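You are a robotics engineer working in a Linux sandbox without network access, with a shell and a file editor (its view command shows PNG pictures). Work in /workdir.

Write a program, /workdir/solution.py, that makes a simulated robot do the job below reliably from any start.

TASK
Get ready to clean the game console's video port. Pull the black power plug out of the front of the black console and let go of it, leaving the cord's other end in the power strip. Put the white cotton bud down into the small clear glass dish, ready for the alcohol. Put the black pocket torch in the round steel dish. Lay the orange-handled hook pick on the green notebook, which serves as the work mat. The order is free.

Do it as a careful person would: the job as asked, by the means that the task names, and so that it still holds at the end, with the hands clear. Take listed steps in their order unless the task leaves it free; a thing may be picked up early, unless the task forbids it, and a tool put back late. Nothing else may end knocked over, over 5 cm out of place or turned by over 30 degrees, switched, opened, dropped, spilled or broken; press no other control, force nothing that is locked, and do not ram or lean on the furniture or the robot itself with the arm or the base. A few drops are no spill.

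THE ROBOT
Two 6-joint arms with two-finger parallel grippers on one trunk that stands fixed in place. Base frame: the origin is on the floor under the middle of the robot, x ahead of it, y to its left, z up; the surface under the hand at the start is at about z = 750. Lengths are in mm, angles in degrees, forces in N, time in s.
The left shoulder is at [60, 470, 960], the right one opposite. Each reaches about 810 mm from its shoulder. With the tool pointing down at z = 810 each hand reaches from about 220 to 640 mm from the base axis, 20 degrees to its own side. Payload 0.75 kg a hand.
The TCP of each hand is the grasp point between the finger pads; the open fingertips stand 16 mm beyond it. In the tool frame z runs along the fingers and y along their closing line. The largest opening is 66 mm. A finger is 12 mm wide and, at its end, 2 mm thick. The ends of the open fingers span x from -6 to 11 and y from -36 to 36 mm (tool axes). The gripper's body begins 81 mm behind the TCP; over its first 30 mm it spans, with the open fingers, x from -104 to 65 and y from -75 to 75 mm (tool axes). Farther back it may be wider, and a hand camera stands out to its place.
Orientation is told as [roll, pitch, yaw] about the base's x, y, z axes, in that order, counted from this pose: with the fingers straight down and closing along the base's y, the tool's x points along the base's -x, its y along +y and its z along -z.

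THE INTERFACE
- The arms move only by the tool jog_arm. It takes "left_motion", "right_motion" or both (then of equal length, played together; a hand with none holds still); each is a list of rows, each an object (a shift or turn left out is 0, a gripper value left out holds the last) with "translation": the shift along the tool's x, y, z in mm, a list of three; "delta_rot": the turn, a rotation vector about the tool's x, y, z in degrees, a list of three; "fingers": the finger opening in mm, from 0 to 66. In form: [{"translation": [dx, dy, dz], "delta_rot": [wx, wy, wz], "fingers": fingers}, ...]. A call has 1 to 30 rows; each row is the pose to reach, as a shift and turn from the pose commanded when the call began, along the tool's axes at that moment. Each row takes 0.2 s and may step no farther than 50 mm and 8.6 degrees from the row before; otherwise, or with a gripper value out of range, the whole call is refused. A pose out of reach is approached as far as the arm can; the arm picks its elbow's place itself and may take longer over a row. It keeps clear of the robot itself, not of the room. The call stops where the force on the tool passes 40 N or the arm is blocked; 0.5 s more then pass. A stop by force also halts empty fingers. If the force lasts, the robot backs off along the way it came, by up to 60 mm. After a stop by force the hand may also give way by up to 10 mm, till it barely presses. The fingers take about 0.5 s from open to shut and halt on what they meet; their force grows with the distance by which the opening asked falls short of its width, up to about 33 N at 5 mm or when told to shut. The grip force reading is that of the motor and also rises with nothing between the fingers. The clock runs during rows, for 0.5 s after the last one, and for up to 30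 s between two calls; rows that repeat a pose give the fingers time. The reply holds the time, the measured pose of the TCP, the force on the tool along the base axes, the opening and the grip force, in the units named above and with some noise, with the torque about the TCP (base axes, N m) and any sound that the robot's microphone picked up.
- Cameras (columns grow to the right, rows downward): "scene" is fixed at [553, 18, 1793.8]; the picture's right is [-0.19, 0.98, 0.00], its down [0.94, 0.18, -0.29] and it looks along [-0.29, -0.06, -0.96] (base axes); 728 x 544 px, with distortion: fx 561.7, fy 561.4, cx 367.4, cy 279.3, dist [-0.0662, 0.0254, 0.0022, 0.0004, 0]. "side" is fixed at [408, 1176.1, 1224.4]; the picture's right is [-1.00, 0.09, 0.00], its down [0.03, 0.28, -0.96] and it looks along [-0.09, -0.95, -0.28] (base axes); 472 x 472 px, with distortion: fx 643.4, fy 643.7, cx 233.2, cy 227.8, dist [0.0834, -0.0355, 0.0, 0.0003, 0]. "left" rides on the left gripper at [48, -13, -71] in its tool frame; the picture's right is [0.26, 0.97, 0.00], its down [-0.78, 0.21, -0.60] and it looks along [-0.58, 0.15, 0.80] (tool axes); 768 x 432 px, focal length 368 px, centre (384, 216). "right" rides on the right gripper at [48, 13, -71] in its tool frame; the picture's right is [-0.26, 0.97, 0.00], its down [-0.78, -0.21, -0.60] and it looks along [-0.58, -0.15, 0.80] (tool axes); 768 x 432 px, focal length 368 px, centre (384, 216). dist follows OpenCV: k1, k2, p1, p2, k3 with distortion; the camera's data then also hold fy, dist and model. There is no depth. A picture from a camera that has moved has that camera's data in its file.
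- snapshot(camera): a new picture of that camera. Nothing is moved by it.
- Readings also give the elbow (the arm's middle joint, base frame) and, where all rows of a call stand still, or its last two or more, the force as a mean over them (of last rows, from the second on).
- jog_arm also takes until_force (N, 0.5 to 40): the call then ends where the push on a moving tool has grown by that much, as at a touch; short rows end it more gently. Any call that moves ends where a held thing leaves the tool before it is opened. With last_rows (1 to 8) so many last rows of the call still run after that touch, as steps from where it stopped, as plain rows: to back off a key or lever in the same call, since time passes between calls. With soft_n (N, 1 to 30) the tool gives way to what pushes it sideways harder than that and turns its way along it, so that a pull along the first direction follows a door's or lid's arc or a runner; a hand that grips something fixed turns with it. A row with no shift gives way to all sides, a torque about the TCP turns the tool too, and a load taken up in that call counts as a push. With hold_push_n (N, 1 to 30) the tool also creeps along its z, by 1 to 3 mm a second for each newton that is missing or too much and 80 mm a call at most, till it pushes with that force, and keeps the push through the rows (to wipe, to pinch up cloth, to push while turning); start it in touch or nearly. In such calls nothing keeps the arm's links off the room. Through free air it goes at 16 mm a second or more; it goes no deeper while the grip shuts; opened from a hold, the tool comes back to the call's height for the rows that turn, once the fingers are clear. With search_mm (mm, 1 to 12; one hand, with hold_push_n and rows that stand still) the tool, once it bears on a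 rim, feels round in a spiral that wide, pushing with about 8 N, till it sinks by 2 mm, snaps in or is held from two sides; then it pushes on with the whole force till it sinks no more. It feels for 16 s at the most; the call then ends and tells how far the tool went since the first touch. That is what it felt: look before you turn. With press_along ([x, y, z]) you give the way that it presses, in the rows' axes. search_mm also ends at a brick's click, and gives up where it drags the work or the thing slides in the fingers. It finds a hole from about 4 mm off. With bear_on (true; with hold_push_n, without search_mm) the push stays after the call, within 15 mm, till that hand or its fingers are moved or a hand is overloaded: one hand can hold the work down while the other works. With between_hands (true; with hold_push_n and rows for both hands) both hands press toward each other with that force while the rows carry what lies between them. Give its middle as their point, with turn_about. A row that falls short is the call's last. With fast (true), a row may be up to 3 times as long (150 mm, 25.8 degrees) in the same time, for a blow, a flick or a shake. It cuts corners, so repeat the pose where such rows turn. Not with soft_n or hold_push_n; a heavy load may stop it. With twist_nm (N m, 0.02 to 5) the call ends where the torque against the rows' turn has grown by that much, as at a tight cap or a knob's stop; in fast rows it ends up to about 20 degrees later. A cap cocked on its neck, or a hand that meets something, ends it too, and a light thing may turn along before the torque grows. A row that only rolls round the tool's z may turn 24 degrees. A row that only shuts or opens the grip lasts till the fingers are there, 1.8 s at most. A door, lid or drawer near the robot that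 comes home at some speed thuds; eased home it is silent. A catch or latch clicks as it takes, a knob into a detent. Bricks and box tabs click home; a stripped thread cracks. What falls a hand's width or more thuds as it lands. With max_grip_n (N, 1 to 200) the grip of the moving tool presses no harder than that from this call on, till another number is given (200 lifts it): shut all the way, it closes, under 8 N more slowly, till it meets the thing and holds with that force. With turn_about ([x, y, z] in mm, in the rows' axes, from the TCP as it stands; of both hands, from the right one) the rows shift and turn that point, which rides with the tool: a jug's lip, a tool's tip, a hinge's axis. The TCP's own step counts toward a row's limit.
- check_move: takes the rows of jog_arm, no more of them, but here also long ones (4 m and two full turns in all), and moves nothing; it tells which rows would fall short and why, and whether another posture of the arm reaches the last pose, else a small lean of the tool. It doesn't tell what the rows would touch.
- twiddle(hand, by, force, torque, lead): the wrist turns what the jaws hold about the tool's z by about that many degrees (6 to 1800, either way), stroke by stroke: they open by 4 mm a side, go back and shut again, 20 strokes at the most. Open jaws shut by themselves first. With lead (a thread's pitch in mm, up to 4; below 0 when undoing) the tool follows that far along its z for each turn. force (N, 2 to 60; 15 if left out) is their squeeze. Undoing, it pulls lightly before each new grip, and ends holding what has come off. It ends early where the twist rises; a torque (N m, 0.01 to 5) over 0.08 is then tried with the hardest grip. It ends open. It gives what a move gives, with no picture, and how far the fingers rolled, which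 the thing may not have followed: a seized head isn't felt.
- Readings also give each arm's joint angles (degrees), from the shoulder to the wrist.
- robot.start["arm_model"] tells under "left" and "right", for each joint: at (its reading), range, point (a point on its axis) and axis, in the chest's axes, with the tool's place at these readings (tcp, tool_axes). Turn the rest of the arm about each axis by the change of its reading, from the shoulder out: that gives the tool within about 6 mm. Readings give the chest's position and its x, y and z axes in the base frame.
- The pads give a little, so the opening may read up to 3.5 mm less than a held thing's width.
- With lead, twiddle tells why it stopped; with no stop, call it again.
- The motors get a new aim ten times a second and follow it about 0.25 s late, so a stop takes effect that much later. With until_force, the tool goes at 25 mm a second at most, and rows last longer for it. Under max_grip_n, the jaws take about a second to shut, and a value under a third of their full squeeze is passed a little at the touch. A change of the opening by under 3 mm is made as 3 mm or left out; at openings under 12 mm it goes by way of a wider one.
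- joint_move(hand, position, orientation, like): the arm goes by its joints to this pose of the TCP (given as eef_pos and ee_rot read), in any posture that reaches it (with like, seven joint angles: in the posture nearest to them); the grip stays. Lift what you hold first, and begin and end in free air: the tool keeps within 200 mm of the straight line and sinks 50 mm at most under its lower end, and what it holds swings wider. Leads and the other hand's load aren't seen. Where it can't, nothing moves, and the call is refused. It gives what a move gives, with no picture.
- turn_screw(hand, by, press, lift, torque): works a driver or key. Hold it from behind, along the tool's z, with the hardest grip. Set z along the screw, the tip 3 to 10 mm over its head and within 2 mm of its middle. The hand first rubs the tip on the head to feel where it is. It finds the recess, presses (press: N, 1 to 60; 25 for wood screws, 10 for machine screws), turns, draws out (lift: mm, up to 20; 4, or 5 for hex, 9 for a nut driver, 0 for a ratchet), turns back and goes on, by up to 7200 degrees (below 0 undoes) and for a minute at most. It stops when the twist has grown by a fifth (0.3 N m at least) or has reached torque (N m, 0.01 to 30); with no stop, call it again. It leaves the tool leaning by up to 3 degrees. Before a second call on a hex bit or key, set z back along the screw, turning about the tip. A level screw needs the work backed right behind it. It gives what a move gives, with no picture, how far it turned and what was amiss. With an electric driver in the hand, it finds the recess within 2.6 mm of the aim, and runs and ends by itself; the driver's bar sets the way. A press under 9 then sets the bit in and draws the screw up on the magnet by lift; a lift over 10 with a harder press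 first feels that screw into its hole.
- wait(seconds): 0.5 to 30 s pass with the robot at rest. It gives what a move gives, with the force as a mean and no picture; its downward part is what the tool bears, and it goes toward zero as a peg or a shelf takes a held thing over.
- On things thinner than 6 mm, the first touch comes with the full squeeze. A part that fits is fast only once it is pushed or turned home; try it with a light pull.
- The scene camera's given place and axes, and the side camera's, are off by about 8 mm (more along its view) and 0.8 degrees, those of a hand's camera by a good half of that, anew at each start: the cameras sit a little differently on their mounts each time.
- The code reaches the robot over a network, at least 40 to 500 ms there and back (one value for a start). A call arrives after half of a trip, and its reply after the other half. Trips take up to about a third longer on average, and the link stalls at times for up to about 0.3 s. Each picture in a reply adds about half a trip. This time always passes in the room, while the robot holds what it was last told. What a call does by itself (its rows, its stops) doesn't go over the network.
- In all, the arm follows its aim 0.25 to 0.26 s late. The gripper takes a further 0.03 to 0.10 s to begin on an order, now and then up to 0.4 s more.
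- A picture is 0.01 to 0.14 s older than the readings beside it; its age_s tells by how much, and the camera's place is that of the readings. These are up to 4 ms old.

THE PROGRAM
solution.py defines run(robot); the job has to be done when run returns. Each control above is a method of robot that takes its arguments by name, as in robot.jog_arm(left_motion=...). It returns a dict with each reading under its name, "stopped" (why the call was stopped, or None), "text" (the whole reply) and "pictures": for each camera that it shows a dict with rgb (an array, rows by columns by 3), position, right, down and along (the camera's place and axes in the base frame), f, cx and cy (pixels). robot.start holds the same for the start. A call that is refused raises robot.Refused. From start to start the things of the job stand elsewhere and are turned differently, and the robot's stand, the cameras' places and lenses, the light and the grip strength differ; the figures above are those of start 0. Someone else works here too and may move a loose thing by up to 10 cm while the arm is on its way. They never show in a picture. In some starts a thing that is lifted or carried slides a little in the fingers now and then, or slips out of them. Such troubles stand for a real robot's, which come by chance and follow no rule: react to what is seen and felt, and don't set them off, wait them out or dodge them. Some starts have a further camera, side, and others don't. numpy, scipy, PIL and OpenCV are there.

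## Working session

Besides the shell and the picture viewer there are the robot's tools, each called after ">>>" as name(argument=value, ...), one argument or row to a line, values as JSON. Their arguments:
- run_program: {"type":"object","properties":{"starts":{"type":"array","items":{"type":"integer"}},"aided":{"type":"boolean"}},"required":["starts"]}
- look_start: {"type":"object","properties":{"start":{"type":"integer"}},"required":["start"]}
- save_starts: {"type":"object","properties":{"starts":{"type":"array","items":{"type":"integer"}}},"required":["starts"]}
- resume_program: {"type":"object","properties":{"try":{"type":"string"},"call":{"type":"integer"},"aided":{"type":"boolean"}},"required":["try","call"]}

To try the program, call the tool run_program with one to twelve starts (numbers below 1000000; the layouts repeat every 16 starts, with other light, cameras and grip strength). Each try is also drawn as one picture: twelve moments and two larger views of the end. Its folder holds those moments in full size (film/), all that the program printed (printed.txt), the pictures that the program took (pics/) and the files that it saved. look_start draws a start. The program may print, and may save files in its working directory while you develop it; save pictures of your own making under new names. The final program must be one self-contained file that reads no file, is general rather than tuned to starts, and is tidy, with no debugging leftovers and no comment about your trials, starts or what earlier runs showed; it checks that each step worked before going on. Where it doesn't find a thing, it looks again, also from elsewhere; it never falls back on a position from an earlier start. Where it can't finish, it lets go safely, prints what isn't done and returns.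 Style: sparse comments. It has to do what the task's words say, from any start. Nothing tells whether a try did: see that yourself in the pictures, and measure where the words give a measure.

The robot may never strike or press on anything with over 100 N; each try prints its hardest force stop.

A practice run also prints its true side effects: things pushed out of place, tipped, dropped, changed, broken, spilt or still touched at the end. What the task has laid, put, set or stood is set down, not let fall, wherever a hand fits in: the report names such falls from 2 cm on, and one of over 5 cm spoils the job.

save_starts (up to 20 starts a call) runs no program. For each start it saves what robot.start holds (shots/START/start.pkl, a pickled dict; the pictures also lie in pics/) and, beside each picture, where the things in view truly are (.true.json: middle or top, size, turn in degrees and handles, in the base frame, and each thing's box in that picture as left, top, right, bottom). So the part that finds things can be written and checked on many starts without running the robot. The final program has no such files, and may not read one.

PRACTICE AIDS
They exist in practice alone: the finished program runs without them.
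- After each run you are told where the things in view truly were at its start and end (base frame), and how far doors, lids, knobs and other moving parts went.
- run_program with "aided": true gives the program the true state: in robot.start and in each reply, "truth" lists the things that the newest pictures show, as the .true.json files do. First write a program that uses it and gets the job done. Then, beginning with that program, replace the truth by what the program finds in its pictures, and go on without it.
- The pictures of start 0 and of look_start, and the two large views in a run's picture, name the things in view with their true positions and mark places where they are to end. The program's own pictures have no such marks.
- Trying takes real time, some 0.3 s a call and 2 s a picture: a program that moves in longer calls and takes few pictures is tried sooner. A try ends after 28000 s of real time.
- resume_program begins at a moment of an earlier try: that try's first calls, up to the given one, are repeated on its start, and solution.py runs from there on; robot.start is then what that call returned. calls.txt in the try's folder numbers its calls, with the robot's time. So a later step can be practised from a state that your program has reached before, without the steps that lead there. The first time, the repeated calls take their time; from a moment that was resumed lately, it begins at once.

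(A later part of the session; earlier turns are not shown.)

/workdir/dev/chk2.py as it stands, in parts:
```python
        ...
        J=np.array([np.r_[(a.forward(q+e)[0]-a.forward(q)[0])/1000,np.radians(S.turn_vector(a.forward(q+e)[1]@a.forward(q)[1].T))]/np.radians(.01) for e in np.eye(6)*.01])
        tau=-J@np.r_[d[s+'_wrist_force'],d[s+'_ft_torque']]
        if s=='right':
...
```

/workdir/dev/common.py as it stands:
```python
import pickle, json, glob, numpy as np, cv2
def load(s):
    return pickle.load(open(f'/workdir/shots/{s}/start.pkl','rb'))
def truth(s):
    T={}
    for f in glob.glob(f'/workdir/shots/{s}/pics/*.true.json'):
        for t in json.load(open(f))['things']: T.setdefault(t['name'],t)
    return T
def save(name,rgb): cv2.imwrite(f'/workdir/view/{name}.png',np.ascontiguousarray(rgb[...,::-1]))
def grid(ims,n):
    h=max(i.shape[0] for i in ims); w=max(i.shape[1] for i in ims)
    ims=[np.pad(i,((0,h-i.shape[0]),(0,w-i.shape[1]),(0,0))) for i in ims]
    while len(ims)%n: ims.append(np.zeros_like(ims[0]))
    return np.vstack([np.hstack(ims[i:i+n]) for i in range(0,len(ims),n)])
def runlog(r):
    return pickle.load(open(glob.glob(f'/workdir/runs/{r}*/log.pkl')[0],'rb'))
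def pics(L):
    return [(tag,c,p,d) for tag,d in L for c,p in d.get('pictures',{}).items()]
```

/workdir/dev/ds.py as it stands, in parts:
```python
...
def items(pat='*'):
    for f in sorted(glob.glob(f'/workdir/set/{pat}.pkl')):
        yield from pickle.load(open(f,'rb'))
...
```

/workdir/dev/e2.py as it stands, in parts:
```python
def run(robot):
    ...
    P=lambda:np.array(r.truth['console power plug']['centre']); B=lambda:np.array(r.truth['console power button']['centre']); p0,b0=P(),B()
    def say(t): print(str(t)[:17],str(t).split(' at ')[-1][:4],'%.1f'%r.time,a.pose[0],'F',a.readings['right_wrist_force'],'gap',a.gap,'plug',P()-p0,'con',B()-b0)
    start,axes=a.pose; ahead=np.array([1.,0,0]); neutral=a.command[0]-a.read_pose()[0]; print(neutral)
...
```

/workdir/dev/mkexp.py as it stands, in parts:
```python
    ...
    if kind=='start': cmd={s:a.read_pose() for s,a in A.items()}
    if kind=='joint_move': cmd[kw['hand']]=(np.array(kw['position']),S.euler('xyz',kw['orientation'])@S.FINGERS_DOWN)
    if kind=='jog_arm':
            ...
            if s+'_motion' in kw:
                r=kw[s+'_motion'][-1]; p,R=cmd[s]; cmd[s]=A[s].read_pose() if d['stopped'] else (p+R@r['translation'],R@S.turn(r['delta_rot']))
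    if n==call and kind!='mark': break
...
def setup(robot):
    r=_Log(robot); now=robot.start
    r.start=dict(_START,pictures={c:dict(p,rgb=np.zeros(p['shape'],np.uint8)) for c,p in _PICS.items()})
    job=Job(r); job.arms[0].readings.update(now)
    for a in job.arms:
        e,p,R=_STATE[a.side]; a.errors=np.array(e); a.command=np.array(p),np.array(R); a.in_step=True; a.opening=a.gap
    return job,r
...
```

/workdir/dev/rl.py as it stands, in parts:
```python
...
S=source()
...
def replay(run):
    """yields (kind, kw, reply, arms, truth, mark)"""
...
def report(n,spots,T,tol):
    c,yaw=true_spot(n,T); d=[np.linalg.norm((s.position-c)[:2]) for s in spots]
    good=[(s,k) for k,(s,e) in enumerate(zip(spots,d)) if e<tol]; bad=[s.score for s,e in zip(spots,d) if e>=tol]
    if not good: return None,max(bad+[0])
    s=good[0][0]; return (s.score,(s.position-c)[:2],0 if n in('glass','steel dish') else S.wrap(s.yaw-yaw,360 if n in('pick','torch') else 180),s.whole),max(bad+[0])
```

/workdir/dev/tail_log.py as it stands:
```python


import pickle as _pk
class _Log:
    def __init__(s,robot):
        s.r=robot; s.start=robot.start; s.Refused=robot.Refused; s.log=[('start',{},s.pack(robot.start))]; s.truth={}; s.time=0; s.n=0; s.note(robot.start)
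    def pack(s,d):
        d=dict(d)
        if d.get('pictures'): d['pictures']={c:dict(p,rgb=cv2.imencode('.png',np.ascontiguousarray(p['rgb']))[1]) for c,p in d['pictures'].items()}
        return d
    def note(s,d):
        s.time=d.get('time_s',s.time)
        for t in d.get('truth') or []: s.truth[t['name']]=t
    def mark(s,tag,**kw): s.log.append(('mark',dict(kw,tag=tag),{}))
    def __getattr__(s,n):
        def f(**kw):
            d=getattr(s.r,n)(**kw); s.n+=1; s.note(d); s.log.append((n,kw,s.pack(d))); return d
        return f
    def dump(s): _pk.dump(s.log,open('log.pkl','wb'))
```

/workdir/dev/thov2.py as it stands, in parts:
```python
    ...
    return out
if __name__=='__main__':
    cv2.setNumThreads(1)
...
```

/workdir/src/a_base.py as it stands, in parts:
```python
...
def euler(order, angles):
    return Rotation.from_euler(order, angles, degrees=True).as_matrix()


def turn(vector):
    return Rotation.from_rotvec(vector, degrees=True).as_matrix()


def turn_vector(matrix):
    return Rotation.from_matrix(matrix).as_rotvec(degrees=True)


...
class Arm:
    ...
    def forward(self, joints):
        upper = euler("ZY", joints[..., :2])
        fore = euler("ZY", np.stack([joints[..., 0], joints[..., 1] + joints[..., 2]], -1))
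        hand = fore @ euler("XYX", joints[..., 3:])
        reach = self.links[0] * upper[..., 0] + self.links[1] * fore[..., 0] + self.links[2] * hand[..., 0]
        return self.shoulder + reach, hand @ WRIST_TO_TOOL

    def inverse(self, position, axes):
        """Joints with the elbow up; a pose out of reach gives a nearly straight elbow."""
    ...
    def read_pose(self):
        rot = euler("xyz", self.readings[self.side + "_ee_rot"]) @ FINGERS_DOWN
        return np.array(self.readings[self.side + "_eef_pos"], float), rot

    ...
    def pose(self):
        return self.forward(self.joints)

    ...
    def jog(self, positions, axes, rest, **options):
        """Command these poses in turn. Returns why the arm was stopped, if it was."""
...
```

```bash
cd /workdir/dev; cat > stiff.py <<'E'
from rl import *
np.set_printoptions(precision=2)
def jac(a,q):
    J=np.zeros((6,6)); p,R=a.forward(q)
    for k in range(6):
        d=np.zeros(6); d[k]=0.01; p2,R2=a.forward(q+d); J[:3,k]=(p2-p)/1000/np.radians(0.01); J[3:,k]=S.turn_vector(R2@R.T)/0.01
    return J
def rows(run):
    cmd={}; n=0
    for kind,kw,d,A,T,mark in replay(run):
        n+=kind not in('mark','start')
        if kind=='start': cmd={s:a.read_pose() for s,a in A.items()}
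        if kind=='joint_move': cmd[kw['hand']]=(np.array(kw['position']),S.euler('xyz',kw['orientation'])@S.FINGERS_DOWN)
        if kind=='jog_arm':
            for s,a in A.items():
                if s+'_motion' in kw:
                    m=kw[s+'_motion']; r=m[-1]; p,R=cmd[s]; cmd[s]=a.read_pose() if d['stopped'] else (p+R@r['translation'],R@S.turn(r['delta_rot']))
                    if d['stopped'] or len(m)<2 or m[-1]['translation']!=m[-2]['translation']: continue
                    q=a.inverse(*a.read_pose()); e=a.inverse(*cmd[s])-q; w=np.r_[d[s+'_wrist_force'],d[s+'_ft_torque']]
                    yield n,s,q,e,jac(a,q).T@w,a
if __name__=='__main__':
  for run in sys.argv[1:]:
    R=[r for r in rows(run) if r[1]=='right']; Q=np.array([r[2] for r in R]); E=np.array([r[3] for r in R]); Tq=np.array([r[4] for r in R]); a=R[0][5]
    G=np.array([np.r_[jac(a,q)[2],np.cos(np.radians(q[1])),np.cos(np.radians(q[1]+q[2])),np.sin(np.radians(q[1]))] for q in Q])
    o=[]
    for j in range(6):
        X=np.c_[E[:,j],np.ones(len(E)),G[:,j]]
        if j in(1,2): X=np.c_[X,G[:,6:]]
        ok=np.ones(len(E),bool)
        for _ in range(3):
            c=np.linalg.lstsq(X[ok],Tq[ok,j],rcond=None)[0]; res=X@c-Tq[:,j]; ok=abs(res)<2.5*res[ok].std()
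        o.append('j%d k%.2f res%.2f/%.2f'%(j,c[0],res[ok].std(),Tq[ok,j].std()))
    print(run,len(R),' | '.join(o))
E
python3 stiff.py 012_start15 012_start29 012_start27 012_start28 011_start30 009_start20
```

```text
012_start15 90 j0 k-1.44 res0.37/0.46 | j1 k-0.20 res1.84/2.26 | j2 k-3.23 res2.82/4.16 | j3 k-0.03 res0.19/0.19 | j4 k1.40 res2.71/2.75 | j5 k-0.02 res0.04/0.04
012_start29 137 j0 k-0.67 res0.41/0.42 | j1 k-0.58 res1.67/2.26 | j2 k-5.87 res1.75/3.56 | j3 k-0.07 res0.18/0.18 | j4 k0.60 res2.43/2.47 | j5 k-0.02 res0.04/0.04
012_start27 158 j0 k-0.64 res0.38/0.40 | j1 k-1.41 res1.31/1.98 | j2 k-6.65 res1.52/3.05 | j3 k-0.06 res0.20/0.20 | j4 k-0.86 res1.72/1.76 | j5 k0.03 res0.04/0.04
012_start28 109 j0 k-0.53 res0.32/0.34 | j1 k-0.71 res1.56/1.85 | j2 k-5.82 res1.79/3.07 | j3 k-0.07 res0.20/0.20 | j4 k1.94 res1.93/2.05 | j5 k-0.04 res0.04/0.04
011_start30 76 j0 k-1.20 res0.35/0.43 | j1 k-1.16 res2.33/2.96 | j2 k-8.45 res1.84/4.17 | j3 k-0.26 res0.20/0.24 | j4 k-0.92 res2.82/2.90 | j5 k-0.02 res0.05/0.05
009_start20 107 j0 k-1.14 res0.49/0.55 | j1 k-0.62 res1.46/1.90 | j2 k-5.64 res1.81/3.13 | j3 k-0.21 res0.24/0.25 | j4 k-0.14 res2.25/2.26 | j5 k-0.09 res0.05/0.06
```

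```bash
cd /workdir; cat > dev/e3.py <<'E'
def jac(a,q):
    p,R=a.forward(q); P,Rs=a.forward(q+0.01*np.eye(6))
    return np.c_[(P-p)/1000/np.radians(0.01),turn_vector(Rs@R.T)/0.01].T
def run(robot):
    job,r=setup(robot); a=job.arms[1]; a.opening=0.0
    P=lambda:np.array(r.truth['console power plug']['centre']); B=lambda:np.array(r.truth['console power button']['centre']); p0,b0=P(),B()
    c0=a.inverse(*a.command); np.set_printoptions(precision=2,linewidth=200)
    def go(d,tag):
        p,R=a.forward(c0+d); st=a.jog([(p+a.command[0])/2,p],[a.command[1]@turn(turn_vector(a.command[1].T@R)/2),R],6); q=a.inverse(*a.read_pose()); F=np.array(a.readings.get('right_mean force',a.readings['right_wrist_force'])); M=np.array(a.readings['right_ft_torque'])
        print(tag,bool(st),'e',a.inverse(*a.command)-q,'F',F,'M',M,'tau',jac(a,q).T@np.r_[F,M],'plug',P()-p0)
    go(np.zeros(6),'zero')
    for j,d in((0,3),(0,-2),(3,5),(3,-4),(4,2),(4,-2),(5,5)):
        go(d*np.eye(6)[j],'j%d %d'%(j,d))
    r.dump()
E
cd dev; python3 mkexp.py 012_start15 124 e3.py
```

```text
(no output)
```

>>> resume_program(
  try="012_start15",
  call=124,
  aided=true,
)

```text
start 15: the program ran to its end; ended at 248 s after 8 calls; force stops 0; side effects: console plug is still touched; picture: runs/016_start15/film.png
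truly, at the start (base frame, mm): console power plug middle [657.0, -98.0, 779.0], turned -90.0 degrees; cotton bud middle [473.0, 40.0, 752.0], turned 170.0 degrees; small glass dish middle [375.0, -77.0, 767.0], turned -118.0 degrees; pocket torch middle [481.0, -220.0, 760.0], turned -91.0 degrees; steel parts dish middle [329.0, -323.0, 771.0], turned -56.0 degrees; hook pick middle [309.0, -74.0, 758.0], turned 91.0 degrees; notebook middle [333.0, 165.0, 756.0], turned 2.0 degrees; torch button middle [480.0, -235.0, 770.0], slid to -0.0 (shut 0.0, open 2.0); console video plug middle [565.0, 97.0, 755.0], turned -140.0 degrees; wooden toothpick middle [515.0, -252.0, 753.0], turned 13.0 degrees; bottle cap middle [685.0, -322.0, 937.0], turned -102.0 degrees; alcohol bottle middle [685.0, -322.0, 846.0], turned -102.0 degrees; console power button middle [722.0, -84.0, 807.0], slid to -0.0 (shut 0.0, open 2.0)
truly, at the end (base frame, mm): console power plug middle [658.0, -98.0, 778.0], turned -90.0 degrees; cotton bud middle [473.0, 40.0, 752.0], turned 170.0 degrees; small glass dish middle [375.0, -77.0, 767.0], turned -118.0 degrees; pocket torch middle [330.0, -321.0, 774.0], turned -100.0 degrees; steel parts dish middle [329.0, -323.0, 771.0], turned -56.0 degrees; hook pick middle [309.0, -74.0, 758.0], turned 91.0 degrees; notebook middle [333.0, 165.0, 756.0], turned 2.0 degrees; console power cord middle [693.0, -154.0, 762.0]; console power button middle [723.0, -84.0, 807.0], slid to -0.0 (shut 0.0, open 2.0); game console middle [781.0, 0.0, 778.0], turned -90.0 degrees; power strip switch middle [772.0, -225.0, 783.0], turned to 12.0 degrees (shut -12.0, open 12.0); wooden toothpick middle [515.0, -252.0, 751.0], turned 13.0 degrees; disc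 lid middle [796.0, 53.0, 809.0], turned to -0.0 degrees (shut 0.0, open 100.0); console mains plug middle [825.0, -218.0, 785.0], turned -90.0 degrees; console video plug middle [565.0, 97.0, 755.0], turned -140.0 degrees; alcohol bottle middle [685.0, -322.0, 846.0], turned -102.0 degrees
truly, parts that move: torch button slides from 0 (shut) to 2 (open) mm: -0 at the start, -0 to -0 on the way, -0 at the end; console power button slides from 0 (shut) to 2 (open) mm: -0 at the start, -0 to -0 on the way, -0 at the end; power strip switch turns from -12 (shut) to 12 (open) degrees: 12 at the start, 12 to 12 on the way, 12 at the end; disc lid turns from 0 (shut) to 100 (open) degrees: -0 at the start, -0 to -0 on the way, -0 at the end
zero False e [-0.02 -0.37 -0.93 -0.51 -0.14  0.07] F [-12.71  -8.32   6.43] M [-0.04 -0.14 -0.11] tau [-0.45 -1.85  1.13  0.04  1.81  0.04] plug [0. 0. 0.]
j0 3 False e [ 2.79 -0.51 -0.8   0.34 -0.63 -0.75] F [-13.59 -26.43   8.06] M [ 0.31 -0.02 -0.01] tau [-10.83  -0.96   3.35  -0.38   4.99   0.24] plug [0. 0. 0.]
j0 -2 False e [-2.08 -0.59 -0.69 -0.1  -0.32 -0.83] F [-12.03   2.91   8.03] M [-0.24  0.21 -0.44] tau [ 5.68 -3.91 -0.99  0.44  0.04  0.11] plug [ 1.  0. -1.]
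j3 5 False e [ 0.4  -0.16 -0.71  1.31  0.07  0.45] F [-2.69 -4.55  6.25] M [-0.37 -0.31  0.08] tau [-1.66 -3.47 -1.25 -0.96  0.69 -0.34] plug [1. 0. 0.]
j3 -4 False e [-0.37 -0.73 -1.06 -1.54 -0.49 -1.93] F [-8.05 -2.27  4.66] M [ 0.6   0.37 -0.41] tau [ 1.16 -1.95 -0.03  0.92  0.53  0.73] plug [ 0.  0. -1.]
j4 2 False e [-0.29 -0.74 -0.48  0.75  0.86 -0.64] F [ 0.57 -0.66  0.58] M [ 0.33 -0.19  0.45] tau [-0.15 -0.76 -0.59 -0.17 -0.51 -0.04] plug [ 0.  0. -1.]
j4 -2 False e [ 0.08 -0.72 -0.63 -0.34 -1.79 -0.83] F [-7.65 -0.23  9.16] M [-0.49  0.11 -0.93] tau [ 1.72 -4.87 -1.72 -0.13  0.89  0.24] plug [ 1.  0. -1.]
j5 5 False e [-0.04 -0.75 -0.46  0.05 -0.2   1.22] F [-8.77 -7.42  4.97] M [-0.17 -0.15  0.35] tau [-0.89 -1.41  0.86 -0.38  1.31 -0.36] plug [ 1.  0. -1.]
```

```bash
cd /workdir; cat > dev/e4.py <<'E'
def run(robot):
    job,r=setup(robot); a=job.arms[1]; a.opening=0.0
    P=lambda:np.array(r.truth['console power plug']['centre']); B=lambda:np.array(r.truth['console power button']['centre']); p0,b0=P(),B()
    def say(t): print(str(t)[:17],str(t).split(' at ')[-1][:4],'%.1f'%r.time,a.pose[0],'F',a.readings['right_wrist_force'],'gap',a.gap,'plug',P()-p0,'con',B()-b0,r.truth['console power plug']['yaw'])
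    start,axes=a.pose; ahead=np.array([1.,0,0])
    for k in range(5):
        p,R=a.command
        st=a.jog([p-d*ahead for d in range(3,31,3)],[R]*10,1,soft_n=2.0); say(st)
        if (P()-p0-B()+b0)[0]<-16 or (B()-b0)[0]<-30: break
    r.dump()
E
cd dev; python3 mkexp.py 012_start15 124 e4.py
```

```text
(no output)
```

>>> resume_program(
  try="012_start15",
  call=124,
  aided=true,
)

```text
start 15: the program ran to its end; ended at 237 s after 5 calls; force stops 5, the hardest at 40 N; side effects: console plug is still touched; picture: runs/017_start15/film.png
truly, at the start (base frame, mm): console power plug middle [657.0, -98.0, 779.0], turned -90.0 degrees; cotton bud middle [473.0, 40.0, 752.0], turned 170.0 degrees; small glass dish middle [375.0, -77.0, 767.0], turned -118.0 degrees; pocket torch middle [481.0, -220.0, 760.0], turned -91.0 degrees; steel parts dish middle [329.0, -323.0, 771.0], turned -56.0 degrees; hook pick middle [309.0, -74.0, 758.0], turned 91.0 degrees; notebook middle [333.0, 165.0, 756.0], turned 2.0 degrees; torch button middle [480.0, -235.0, 770.0], slid to -0.0 (shut 0.0, open 2.0); console video plug middle [565.0, 97.0, 755.0], turned -140.0 degrees; wooden toothpick middle [515.0, -252.0, 753.0], turned 13.0 degrees; bottle cap middle [685.0, -322.0, 937.0], turned -102.0 degrees; alcohol bottle middle [685.0, -322.0, 846.0], turned -102.0 degrees; console power button middle [722.0, -84.0, 807.0], slid to -0.0 (shut 0.0, open 2.0)
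truly, at the end (base frame, mm): console power plug middle [650.0, -100.0, 778.0], turned -86.0 degrees; cotton bud middle [473.0, 40.0, 752.0], turned 170.0 degrees; small glass dish middle [375.0, -77.0, 767.0], turned -118.0 degrees; pocket torch middle [330.0, -321.0, 774.0], turned -100.0 degrees; steel parts dish middle [329.0, -323.0, 771.0], turned -56.0 degrees; hook pick middle [309.0, -74.0, 758.0], turned 91.0 degrees; notebook middle [333.0, 165.0, 756.0], turned 2.0 degrees; console power cord middle [691.0, -157.0, 762.0]; console power button middle [716.0, -85.0, 807.0], slid to -0.0 (shut 0.0, open 2.0); game console middle [775.0, -2.0, 778.0], turned -91.0 degrees; power strip switch middle [772.0, -225.0, 783.0], turned to 12.0 degrees (shut -12.0, open 12.0); wooden toothpick middle [515.0, -252.0, 751.0], turned 13.0 degrees; console video plug middle [565.0, 97.0, 755.0], turned -140.0 degrees; disc lid middle [792.0, 50.0, 809.0], turned to -0.0 degrees (shut 0.0, open 100.0); console mains plug middle [825.0, -218.0, 785.0], turned -90.0 degrees; alcohol bottle middle [685.0, -322.0, 846.0], turned -102.0 degrees
truly, parts that move: torch button slides from 0 (shut) to 2 (open) mm: -0 at the start, -0 to -0 on the way, -0 at the end; console power button slides from 0 (shut) to 2 (open) mm: -0 at the start, -0 to -0 on the way, -0 at the end; number two button slides from 0 (shut) to 2 (open) mm: -0 at the start, -0 to -0 on the way, -0 at the end; number three button slides from 0 (shut) to 2 (open) mm: -0 at the start, -0 to -0 on the way, -0 at the end; number one button slides from 0 (shut) to 2 (open) mm: -0 at the start, -0 to -0 on the way, -0 at the end; number four button slides from 0 (shut) to 2 (open) mm: -0 at the start, -0 to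 -0 on the way, -0 at the end; left thumb stick turns from 0 (shut) to 20 (open) degrees: 0 at the start, 0 to 0 on the way, 0 at the end; right thumb stick turns from 0 (shut) to 20 (open) degrees: 0 at the start, 0 to 0 on the way, 0 at the end
stopped in row 5  40 N 231.6 [655.  -99.4 783.5] F [-16.0, -15.3, 1.5] gap 20.8 plug [-1. -1. -1.] con [-1.  0.  0.] -87.0
stopped in row 4  40 N 232.9 [653.5 -99.5 783.4] F [-9.9, -10.4, 0.9] gap 20.8 plug [-2. -2. -1.] con [-2.  0.  0.] -86.0
stopped in row 4  40 N 234.2 [652.1 -99.9 783.3] F [-8.6, -8.9, -0.6] gap 20.8 plug [-3. -2. -1.] con [-3. -1.  0.] -86.0
stopped in row 4  40 N 235.4 [ 649.8 -100.   783.2] F [-18.0, -16.0, 2.4] gap 20.8 plug [-5. -2. -1.] con [-5. -1.  0.] -86.0
stopped in row 4  40 N 236.8 [ 648.6 -100.2  783. ] F [-9.6, -9.5, 1.4] gap 20.8 plug [-7. -2. -1.] con [-6. -1.  0.] -86.0
```

```bash
cd /workdir; cat > dev/e5.py <<'E'
def run(robot):
    job,r=setup(robot); a=job.arms[1]; a.opening=0.0
    P=lambda:np.array(r.truth['console power plug']['centre']); B=lambda:np.array(r.truth['console power button']['centre']); p0,b0=P(),B()
    def say(t): print(str(t)[:17],'%.1f'%r.time,a.pose[0],'F',a.readings['right_wrist_force'],'gap',a.gap,'plug',P()-p0,'con',B()-b0,r.truth['console power plug']['yaw'],r.truth.get('game console',{}).get('yaw'))
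    ahead=np.array([1.,0,0]); say('start'); axes=a.read_pose()[1]
    for k in range(5):
        p=a.read_pose()[0]; Q=np.array([a.inverse(p-d*ahead,euler('Z',TURN)@axes)+np.array(BIAS)*s for d,s in ((0,.5),(0,1),(0,1),(8,1),(16,1),(24,1),(24,1))])
        say(a.jog(*a.forward(Q),0))
        if (P()-p0-B()+b0)[0]<-16 or (B()-b0)[0]<-30: break
    r.dump()
BIAS,TURN=[1.8,-1.4,0,0,0,0],0
E
cd dev; python3 mkexp.py 012_start15 124 e5.py
```

```text
(no output)
```

>>> resume_program(
  try="012_start15",
  call=124,
  aided=true,
)

```text
start 15: the program ran to its end; ended at 239 s after 5 calls; force stops 4, the hardest at 40 N; side effects: console plug is still touched; picture: runs/018_start15/film.png
truly, at the start (base frame, mm): console power plug middle [657.0, -98.0, 779.0], turned -90.0 degrees; cotton bud middle [473.0, 40.0, 752.0], turned 170.0 degrees; small glass dish middle [375.0, -77.0, 767.0], turned -118.0 degrees; pocket torch middle [481.0, -220.0, 760.0], turned -91.0 degrees; steel parts dish middle [329.0, -323.0, 771.0], turned -56.0 degrees; hook pick middle [309.0, -74.0, 758.0], turned 91.0 degrees; notebook middle [333.0, 165.0, 756.0], turned 2.0 degrees; torch button middle [480.0, -235.0, 770.0], slid to -0.0 (shut 0.0, open 2.0); console video plug middle [565.0, 97.0, 755.0], turned -140.0 degrees; wooden toothpick middle [515.0, -252.0, 753.0], turned 13.0 degrees; bottle cap middle [685.0, -322.0, 937.0], turned -102.0 degrees; alcohol bottle middle [685.0, -322.0, 846.0], turned -102.0 degrees; console power button middle [722.0, -84.0, 807.0], slid to -0.0 (shut 0.0, open 2.0)
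truly, at the end (base frame, mm): console power plug middle [593.0, -76.0, 780.0], turned -86.0 degrees; cotton bud middle [473.0, 40.0, 752.0], turned 170.0 degrees; small glass dish middle [375.0, -77.0, 767.0], turned -118.0 degrees; pocket torch middle [330.0, -321.0, 774.0], turned -100.0 degrees; steel parts dish middle [329.0, -323.0, 771.0], turned -56.0 degrees; hook pick middle [309.0, -74.0, 758.0], turned 91.0 degrees; notebook middle [333.0, 165.0, 756.0], turned 2.0 degrees; console power button middle [691.0, -79.0, 807.0], slid to -0.0 (shut 0.0, open 2.0); console power cord middle [673.0, -142.0, 771.0]; port spring tab middle [658.0, 67.0, 781.0], turned to 15.0 degrees (shut 0.0, open 16.0); console video plug middle [565.0, 97.0, 755.0], turned -140.0 degrees; game console middle [757.0, -1.0, 778.0], turned -96.0 degrees; wooden toothpick middle [515.0, -252.0, 751.0], turned 13.0 degrees; disc lid middle [778.0, 50.0, 809.0], turned to -0.0 degrees (shut 0.0, open 100.0); power strip switch middle [772.0, -225.0, 783.0], turned to 12.0 degrees (shut -12.0, open 12.0); alcohol bottle middle [685.0, -322.0, 846.0], turned -102.0 degrees
truly, parts that move: torch button slides from 0 (shut) to 2 (open) mm: -0 at the start, -0 to -0 on the way, -0 at the end; console power button slides from 0 (shut) to 2 (open) mm: -0 at the start, -0 to -0 on the way, -0 at the end; power strip switch turns from -12 (shut) to 12 (open) degrees: 12 at the start, 12 to 12 on the way, 12 at the end; disc lid turns from 0 (shut) to 100 (open) degrees: -0 at the start, -0 to -0 on the way, -0 at the end; port spring tab turns from 0 (shut) to 16 (open) degrees: 15 at the start, 15 to 15 on the way, 15 at the end
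start 230.2 [657.1 -97.6 783.8] F [-12.7, -8.9, 6.3] gap 21.4 plug [0. 0. 0.] con [0. 0. 0.] -90.0 -90.0
stopped in row 6  232.1 [650.3 -97.1 783.7] F [-17.8, -14.4, 5.1] gap 20.8 plug [-6.  1.  0.] con [-5.  0.  0.] -88.0 -91.0
stopped in row 5  233.6 [646.2 -96.2 784. ] F [-20.2, -16.7, 4.1] gap 20.8 plug [-10.   2.   0.] con [-9.  1.  0.] -88.0 -92.0
stopped in row 6  235.3 [636.7 -92.7 784.1] F [-24.8, -19.2, 5.3] gap 20.8 plug [-19.   5.   0.] con [-17.   3.   0.] -88.0 -94.0
stopped in row 6  237.3 [624.9 -89.9 784.7] F [-20.6, -15.8, 8.8] gap 20.8 plug [-31.   8.   1.] con [-26.   4.   0.] -88.0 -95.0
None 239.3 [591.8 -76.1 785.1] F [18.5, 16.7, -10.7] gap 20.8 plug [-64.  22.   1.] con [-31.   5.   0.] -86.0 -96.0
```

```bash
cd /workdir; wc -l src/*; cat src/a_base.py
```

```text
  451 src/a_base.py
  293 src/b_see.py
  253 src/c_plan.py
  438 src/d_job.py
 1435 total
"""Unplug the console and put the torch, the hook pick and the cotton bud in their places.

Each arm first calibrates its joints and its camera from pictures. Things are found in pictures
warped onto level planes, looked at again from close by, and checked after every step.
Lengths are in mm and angles in degrees.
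"""
from dataclasses import dataclass, replace
from itertools import product
from typing import NamedTuple

import cv2
import numpy as np
from scipy.optimize import least_squares
from scipy.spatial.transform import Rotation

TABLE = 750.0
UP = np.array([0.0, 0.0, 1.0])
FINGERS_DOWN = np.diag([-1.0, 1.0, -1.0])
WRIST_TO_TOOL = np.array([[0.0, 0.0, 1.0], [0.0, 1.0, 0.0], [-1.0, 0.0, 0.0]])
OPEN = 66.0
TIP = 16.0
TIP_CORNER = 6.0

# Joints: waist, shoulder, elbow, forearm roll, wrist pitch, wrist roll.
JOINT_LOW = np.array([-110.0, -150.0, 16.0, -110.0, 12.0, -168.0])
JOINT_HIGH = np.array([110.0, -10.0, 155.0, 110.0, 120.0, 168.0])
# How far the command has to lead a joint against its friction, backward and forward.
LEADS = np.array([[-0.15, -1.8, -0.6, -0.25, -0.3, -0.2], [0.15, -0.15, 0.2, 0.25, 0.1, 0.2]])
LEAD_SPREAD = np.array([0.3, 1.4, 0.8, 0.3, 0.3, 0.3])


class Trouble(Exception):
    """A step went wrong and has to be begun anew."""


class Missing(Trouble):
    """A thing was looked for all over the table and not found."""


# ---------------------------------------------------------------- geometry

def norm(v):
    return np.linalg.norm(v, axis=-1)


def unit(v):
    return v / norm(v)[..., None]


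def euler(order, angles):
    return Rotation.from_euler(order, angles, degrees=True).as_matrix()


def turn(vector):
    return Rotation.from_rotvec(vector, degrees=True).as_matrix()


def turn_vector(matrix):
    return Rotation.from_matrix(matrix).as_rotvec(degrees=True)


def heading(yaw):
    return np.array([np.cos(np.radians(yaw)), np.sin(np.radians(yaw)), 0.0])


def yaw_of(v):
    return float(np.degrees(np.arctan2(v[1], v[0])))


def wrap(angle, period=360.0):
    return (angle + period / 2) % period - period / 2


def attitude(yaw, tilt=0.0):
    """Tool axes with the fingers leaning toward `yaw` by `tilt` and closing level, across it."""
    return euler("ZY", [yaw, -tilt]) @ FINGERS_DOWN


def hull_points(xs, ys, zs):
    return np.array([[x, y, z] for x in xs for y in ys for z in zs], float)


def finger_section(gap, side, z):
    """Corners of one finger's cross-section at tool height z."""
    back = TIP - z
    half, thick = 6.0 + 0.3 * back, 2.5 + 0.33 * back
    return hull_points((-half, half), (side * gap / 2, side * (gap / 2 + thick)), (z,))


# ---------------------------------------------------------------- cameras

class View:
    """A picture with its camera's place. `hidden` marks what the fingers cover."""

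    def __init__(self, picture, position=None, axes=None):
        self.rgb = np.ascontiguousarray(picture["rgb"])
        given = np.array([picture["right"], picture["down"], picture["along"]], float).T
        self.axes = Rotation.from_matrix(given).as_matrix() if axes is None else axes
        self.position = np.array(picture["position"], float) if position is None else position
        self.focal = np.array([picture["f"], picture.get("fy", picture["f"])], float)
        self.centre = np.array([picture["cx"], picture["cy"]], float) - 0.5
        dist = picture.get("dist")
        self.dist = np.zeros(5) if dist is None else np.array(dist, float)
        self.hidden = np.zeros(self.rgb.shape[:2], np.uint8)

    def project(self, points):
        local = (points - self.position) @ self.axes
        x, y = np.moveaxis(local[..., :2] / np.maximum(local[..., 2:], 1e-3), -1, 0)
        k1, k2, p1, p2, k3 = self.dist
        r = np.minimum(x * x + y * y, 2.0)
        gain = 1 + r * (k1 + r * (k2 + r * k3))
        u = x * gain + 2 * p1 * x * y + p2 * (r + 2 * x * x)
        v = y * gain + 2 * p2 * x * y + p1 * (r + 2 * y * y)
        return np.stack([u, v], -1) * self.focal + self.centre

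    def rays(self, pixels):
        flat = (np.asarray(pixels, float) - self.centre) / self.focal
        return unit(np.concatenate([flat, np.ones_like(flat[..., :1])], -1) @ self.axes.T)


class Chart:
    """A view warped onto the level plane at height z; rows run along x and columns along y."""

    def __init__(self, view, z, low, high, step):
        self.low, self.z, self.step = np.array(low[:2], float), z, step
        xs, ys = (np.arange(a, b, step) for a, b in zip(self.low, high[:2]))
        points = np.stack([*np.meshgrid(xs, ys, indexing="ij"), np.full((len(xs), len(ys)), z)], -1)
        pixels = np.clip(view.project(points), -50, 5000).astype(np.float32)
        rays = points - view.position
        distance = norm(rays)
        steep = -rays[..., 2] / distance
        self.rgb = cv2.remap(view.rgb, pixels, None, cv2.INTER_LINEAR, borderMode=cv2.BORDER_REPLICATE).astype(np.float32)
        self.gray = self.rgb.mean(2)
        self.valid = (cv2.remap(1 - view.hidden, pixels, None, cv2.INTER_NEAREST) > 0) & (steep > 0.25)
        self.valid[:3] = self.valid[-3:] = self.valid[:, :3] = self.valid[:, -3:] = False

    def point(self, row, col):
        row, col = np.asarray(row, float), np.asarray(col, float)
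        return np.stack([self.low[0] + row * self.step, self.low[1] + col * self.step, np.full(row.shape, self.z)], -1)


# ---------------------------------------------------------------- calibration

def fingertip_pixels(views, guesses):
    """The near corners of the open fingertips: the fingers are what stays dark in all views."""
    bright = np.sort([cv2.GaussianBlur(v.rgb.max(2), (0, 0), 0.8) for v in views], axis=0)[-2].astype(float)
    middle = np.mean(guesses, axis=0)
    found = []
    for guess in guesses:
        left, top = np.maximum(guess - 50, 0).astype(int)
        patch = bright[top:top + 100, left:left + 100]
        dark = patch < (np.percentile(patch, 2) + np.percentile(patch, 70)) / 2
        count, labels, stats, _ = cv2.connectedComponentsWithStats(dark.astype(np.uint8))
        rows, cols = np.nonzero(labels == 1 + np.argmax(stats[1:, cv2.CC_STAT_AREA]))
        inward = np.sign(middle[0] - guess[0]) * (1.0 if guess[1] < middle[1] else 0.6)
        best = np.argsort(inward * cols - rows)[-3:]
        found.append([left + cols[best].mean(), top + rows[best].mean()])
    return np.array(found), bright


def feature_tracks(views):
    """Rows of (view, track, column, row) for spots that several views show."""
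    sift = cv2.SIFT_create(contrastThreshold=0.012)
    places, spots, marks = [], [], []
    for view in views:
        chart = Chart(view, TABLE + 20, (180, view.position[1] - 450), (880, view.position[1] + 450), 0.9)
        gray = np.uint8(np.clip(150 * (chart.gray / np.median(chart.gray[chart.valid])) ** 0.7, 0, 255))
        keys = sift.detect(gray, cv2.erode(np.uint8(chart.valid), np.ones((7, 7), np.uint8)))
        keys = [cv2.KeyPoint(*k.pt, k.size, 0, k.response, k.octave) for k in {k.pt: k for k in keys}.values() if k.size < 16]
        keys, mark = sift.compute(gray, keys)
        places.append(chart.point(*(np.array([k.pt for k in keys]).reshape(-1, 2) - 0.25).T[::-1]))
        spots.append(view.project(places[-1]))
        marks.append(mark)
    parent = {}

    def root(node):
        while parent.setdefault(node, node) != node:
            node = parent[node]
        return node

    for i, view in enumerate(views):
        for j in range(i):
            if min(len(spots[i]), len(spots[j])) < 10:
                continue
            near = np.uint8(norm(places[i][:, None] - places[j]) < 70)
            best = cv2.BFMatcher().knnMatch(marks[i], marks[j], k=2, mask=near)
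            pairs = np.array([(m[0].queryIdx, m[0].trainIdx) for m in best
                              if len(m) == 2 and m[0].distance < min(0.7 * m[1].distance, 250)], int).reshape(-1, 2)
            if len(pairs) < 12:
                continue
            flat = [(spots[k][pairs[:, n]] - view.centre) / view.focal for n, k in enumerate((i, j))]
            _, fits = cv2.findEssentialMat(*flat, np.eye(3), cv2.RANSAC, 0.999, 0.8 / view.focal[0])
            if fits is not None and fits.sum() >= 10:
                for a, b in pairs[fits.ravel() > 0]:
                    parent[root((i, a))] = root((j, b))
    groups = {}
    for node in list(parent):
        groups.setdefault(root(node), []).append(node)
    tracks = [g for g in groups.values() if len({i for i, _ in g}) == len(g)]
    return np.array([(i, t, *spots[i][k]) for t, g in enumerate(tracks) for i, k in g]).reshape(-1, 4)


def triangulate(origins, rays, track):
    """For each ray, the point nearest to all rays of its track."""
    across = np.eye(3) - rays[:, :, None] * rays[:, None, :]
    lhs = np.tile(1e-9 * np.eye(3), (track.max() + 1, 1, 1))
    rhs = np.zeros((track.max() + 1, 3, 1))
    np.add.at(lhs, track, across)
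    np.add.at(rhs, track, across @ origins[:, :, None])
    return np.linalg.solve(lhs, rhs)[track, :, 0]


# ---------------------------------------------------------------- arms

class Arm:
    """One arm. Poses are true ones: the joint offsets found by calibration are allowed for."""

    SPREAD = np.array([2.0, 0.05, 0.05, 4.0, 2.0, 2.5, 5.0, 5.0, 5.0, 0.5, 0.5, 0.5])

    def __init__(self, robot, side, readings):
        self.robot, self.side, self.readings = robot, side, readings
        self.sign = 1.0 if side == "left" else -1.0
        model = robot.start["arm_model"][side]
        points = np.array(model["point"] + [model["tcp"]], float)[[1, 3, 5, 7]]
        self.shoulder = points[0] + robot.start["chest position"]
        self.links = norm(np.diff(points, axis=0))
        position, axes = self.command = self.read_pose()
        camera = View(robot.start["pictures"][side])
        self.given_mount = axes.T @ (camera.position - position), axes.T @ camera.axes
        self.errors = np.zeros(12)
        self.opening = self.gap
        self.in_step = False
        self.load = None
        self.leads = LEADS.copy()

    def forward(self, joints):
        upper = euler("ZY", joints[..., :2])
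        fore = euler("ZY", np.stack([joints[..., 0], joints[..., 1] + joints[..., 2]], -1))
        hand = fore @ euler("XYX", joints[..., 3:])
        reach = self.links[0] * upper[..., 0] + self.links[1] * fore[..., 0] + self.links[2] * hand[..., 0]
        return self.shoulder + reach, hand @ WRIST_TO_TOOL

    def inverse(self, position, axes):
        """Joints with the elbow up; a pose out of reach gives a nearly straight elbow."""
        upper, fore, hand = self.links
        wrist = position - hand * axes[..., 2] - self.shoulder
        elbow = np.arccos(np.clip((norm(wrist) ** 2 - upper ** 2 - fore ** 2) / (2 * upper * fore), -1, 0.99))
        waist = np.arctan2(wrist[..., 1], wrist[..., 0])
        lift = -np.arctan2(wrist[..., 2], norm(wrist[..., :2]))
        lift = lift - np.arctan2(fore * np.sin(elbow), upper + fore * np.cos(elbow))
        forearm = euler("ZY", np.degrees(np.stack([waist, lift + elbow], -1)))
        m = np.swapaxes(forearm, -1, -2) @ axes @ WRIST_TO_TOOL.T
        bend = np.arccos(np.clip(m[..., 0, 0], -1, 1))
        rolls = np.arctan2(m[..., 1, 0], -m[..., 2, 0]), np.arctan2(m[..., 0, 1], m[..., 0, 2])
        return np.degrees(np.stack([waist, lift, elbow, rolls[0], bend, rolls[1]], -1))

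    def slack(self, position, axes):
        """Degrees left to the nearest joint limit; below zero the pose is out of reach."""
        joints = self.inverse(position, axes) - self.errors[:6]
        return np.minimum(joints - JOINT_LOW, JOINT_HIGH - joints).min(-1)

    def read_pose(self):
        rot = euler("xyz", self.readings[self.side + "_ee_rot"]) @ FINGERS_DOWN
        return np.array(self.readings[self.side + "_eef_pos"], float), rot

    @property
    def joints(self):
        return self.inverse(*self.read_pose()) + self.errors[:6]

    @property
    def pose(self):
        return self.forward(self.joints)

    @property
    def gap(self):
        return float(self.readings[self.side + "_finger_gap"])

    @property
    def width(self):
        """The gap that the fingers have, or will have after the next move."""
        return self.gap if self.load else self.opening

    def mount(self, errors):
        return self.given_mount[0] + errors[6:9], turn(errors[9:]) @ self.given_mount[1]

    def jog(self, positions, axes, rest, **options):
        """Command these poses in turn. Returns why the arm was stopped, if it was."""
        poses = list(zip(positions, axes))
        poses += poses[-1:] * rest
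        while poses:
            part, poses = poses[:20], poses[20:]
            origin, frame = self.command
            rows = [{"translation": (frame.T @ (p - origin)).tolist(), "delta_rot": turn_vector(frame.T @ r).tolist(),
                     "fingers": self.opening} for p, r in part]
            reply = self.robot.jog_arm(**{self.side + "_motion": rows}, **options)
            self.readings.update(reply)
            if reply["stopped"]:
                self.command, self.in_step = self.read_pose(), False
                return reply["stopped"]
            self.command = part[-1]
        return None

    def follow(self, path, speed, rest):
        """Run along a dense joint path, with the command leading each joint against its friction."""
        motors = path - self.errors[:6]
        lead = self.inverse(*self.command) - motors[0]
        low, high = np.minimum(self.leads[0], lead), np.maximum(self.leads[1], lead)
        commands = [motors[0] + lead]
        for before, after in zip(motors, motors[1:]):
            lead = np.clip(lead + 5 * (after - before), low, high)
            commands.append(after + lead)
        positions, axes = self.forward(np.array(commands))
        turns = norm(turn_vector(np.swapaxes(axes[:-1], 1, 2) @ axes[1:]))
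        effort = np.cumsum(np.r_[0, np.maximum(norm(np.diff(positions, axis=0)) / speed, turns / 6.5) + 1e-9])
        count = int(np.ceil(1.25 * effort[-1]))
        share = np.arange(1, count + 1) / count
        share = 0.5 * share + 0.5 * share ** 2 * (3 - 2 * share)
        rows = np.stack([np.interp(share * effort[-1], effort, c) for c in np.array(commands).T], -1)
        stopped = self.jog(*self.forward(rows), rest)
        if stopped:
            raise Trouble(f"the {self.side} arm was stopped: {stopped}")
        reached = self.inverse(*self.read_pose())
        for way, sign in enumerate((-1, 1)):
            went = (sign * (reached - motors[0]) > 0.3) & (sign * (motors[-1] - motors[-8]) > 0)
            self.leads[way, went] += 0.75 * (commands[-1] - reached - self.leads[way])[went]
        self.leads = np.clip(self.leads, LEADS - LEAD_SPREAD, LEADS + LEAD_SPREAD)

    def line(self, position, axes=None, speed=25.0, rest=1):
        start, frame = self.pose
        share = np.linspace(0, 1, 40)[:, None]
        spin = np.zeros(3) if axes is None else turn_vector(frame.T @ axes)
        path = self.inverse(start + share * (position - start), frame @ turn(share * spin))
        self.follow(path, speed, rest)

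    def swing(self, joints, speed=38.0, rest=1):
        self.follow(np.linspace(self.joints, joints, 60), speed, rest)

    def shift(self, vector, rows=1, rest=1):
        """Move the command itself, whatever the arm makes of it."""
        position, axes = self.command
        stopped = self.jog([position + vector * (k + 1) / rows for k in range(rows)], [axes] * rows, rest)
        if stopped:
            raise Trouble(f"the {self.side} arm was stopped: {stopped}")

    def touch(self, position, axes, above=7.0, below=9.0):
        """Sink toward a pose till the arm stalls on something, and ease off. Returns how far above it that is."""
        for height in above + np.array([33, 24, 15, 7, 0]):
            if self.pose[0][2] > position[2] + height + 3 or height == above:
                self.line(position + height * UP, axes, 7.0, rest=2)
                if self.pose[0][2] > position[2] + height + 5.5:
                    return self.pose[0][2] - position[2]
        heights = [self.pose[0][2] - position[2]]
        while len(heights) < 3 or heights[-3] - heights[-1] > 0.7:
            if heights[-1] < -below:
                raise Trouble(f"the {self.side} hand found nothing under it")
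            self.shift(-2 * UP)
            heights.append(self.pose[0][2] - position[2])
        self.shift(4 * UP, rest=0)
        return heights[-1]

    def resync(self):
        """Make the commanded pose known again, which a stop leaves uncertain. Needs free air."""
        if self.in_step:
            return
        position, axes = self.read_pose()
        angles = Rotation.from_matrix(axes @ FINGERS_DOWN).as_euler("xyz", degrees=True)
        try:
            reply = self.robot.joint_move(hand=self.side, position=position.tolist(), orientation=angles.tolist(),
                                          like=self.readings[self.side + "_joint angles"])
        except self.robot.Refused:
            return
        self.readings.update(reply)
        self.command, self.in_step = (position, axes), not reply["stopped"]

    def fingers(self, opening, rest=2):
        self.opening = float(opening)
        self.jog([self.command[0]], [self.command[1]], rest)

    def motor_joints(self, view):
        axes = view.axes @ self.given_mount[1].T
        return self.inverse(view.position - axes @ self.given_mount[0], axes)

    def snapshot(self):
        return self.robot.snapshot(camera=self.side)["pictures"][self.side]

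    def points(self):
        """Points all over the hand and its load, in the tool frame."""
        return np.vstack([hand_points(self.width)] + ([self.load.corners()] if self.load else []))

    def own_view(self):
        """The hand's camera in the tool frame, with the fingers and their load marked as hidden."""
        view = View(self.robot.start["pictures"][self.side], *self.mount(self.errors))
        parts = [np.vstack([finger_section(self.width, side, z) for z in (TIP, -45.0)]) for side in (-1, 1)]
        parts += [hull_points((-12, 15), side * (self.width / 2 + np.array([6, 42])), (-29, -48)) for side in (-1, 1)]
        for corners in parts + ([self.load.corners()] if self.load else []):
            cv2.fillConvexPoly(view.hidden, cv2.convexHull(np.int32(np.clip(view.project(corners), -9000, 9000))), 1)
        view.hidden = cv2.dilate(view.hidden, np.ones((11, 11), np.uint8))
        return view

    def view(self, picture):
        position, axes = self.forward(self.motor_joints(View(picture)) + self.errors[:6])
        own = self.own_view()
        view = View(picture, position + axes @ own.position, axes @ own.axes)
        view.hidden = own.hidden
        return view

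    def look(self):
        return self.view(self.snapshot())

    def calibrate(self, pictures):
        """Fit joint offsets and camera mount to pictures taken with open fingers. True if they fit."""
        views = [View(p) for p in pictures]
        motors = np.array([self.motor_joints(v) for v in views])
        read_positions = self.forward(motors)[0]
        focal, centre = views[0].focal, views[0].centre
        corners = np.array([[TIP_CORNER, side * OPEN / 2, TIP] for side in (-1, 1)])

        def corner_pixels(errors):
            shift, spin = self.mount(errors)
            local = (corners - shift) @ spin
            return local[:, :2] / local[:, 2:] * focal + centre

        tips, bright = fingertip_pixels(views, corner_pixels(np.zeros(12)))
        for view in views:
            view.hidden = cv2.dilate(np.uint8(bright < 0.4 * np.percentile(bright, 75)), np.ones((9, 9), np.uint8))
        seen = feature_tracks(views)

        def misfit(errors):
            positions, axes = self.forward(motors + errors[:6])
            shift, spin = self.mount(errors)
            index, flat = seen[:, 0].astype(int), (seen[:, 2:] - centre) / focal
            origins, frames = (positions + axes @ shift)[index], (axes @ spin)[index]
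            rays = unit(np.einsum("nij,nj->ni", frames, np.c_[flat, np.ones(len(flat))]))
            points = triangulate(origins, rays, seen[:, 1].astype(int))
            local = np.einsum("nji,nj->ni", frames, points - origins)
            return (local[:, :2] / np.maximum(local[:, 2:], 20) - flat) * focal

        def residuals(errors, scale):
            off = misfit(errors).ravel() / scale
            drift = (self.forward(motors + errors[:6])[0] - read_positions).mean(0)
            return np.r_[1.5 * np.sign(off) * np.sqrt(np.log1p(off ** 2)), (corner_pixels(errors) - tips).ravel() / 0.5,
                         errors / self.SPREAD, drift / [2, 2, 1]]

        errors = np.zeros(12)
        for scale, limit in ((5.0, 6.0), (1.5, 2.5), (0.7, 2.0)):
            if len(seen) < 60:
                return False
            errors = least_squares(residuals, errors, args=(scale,), x_scale=self.SPREAD, max_nfev=15).x
            seen = seen[~np.isin(seen[:, 1], seen[norm(misfit(errors)) > limit, 1])]
        self.errors = errors
        return len(seen) >= 150 and np.median(norm(misfit(errors))) < 0.7
```

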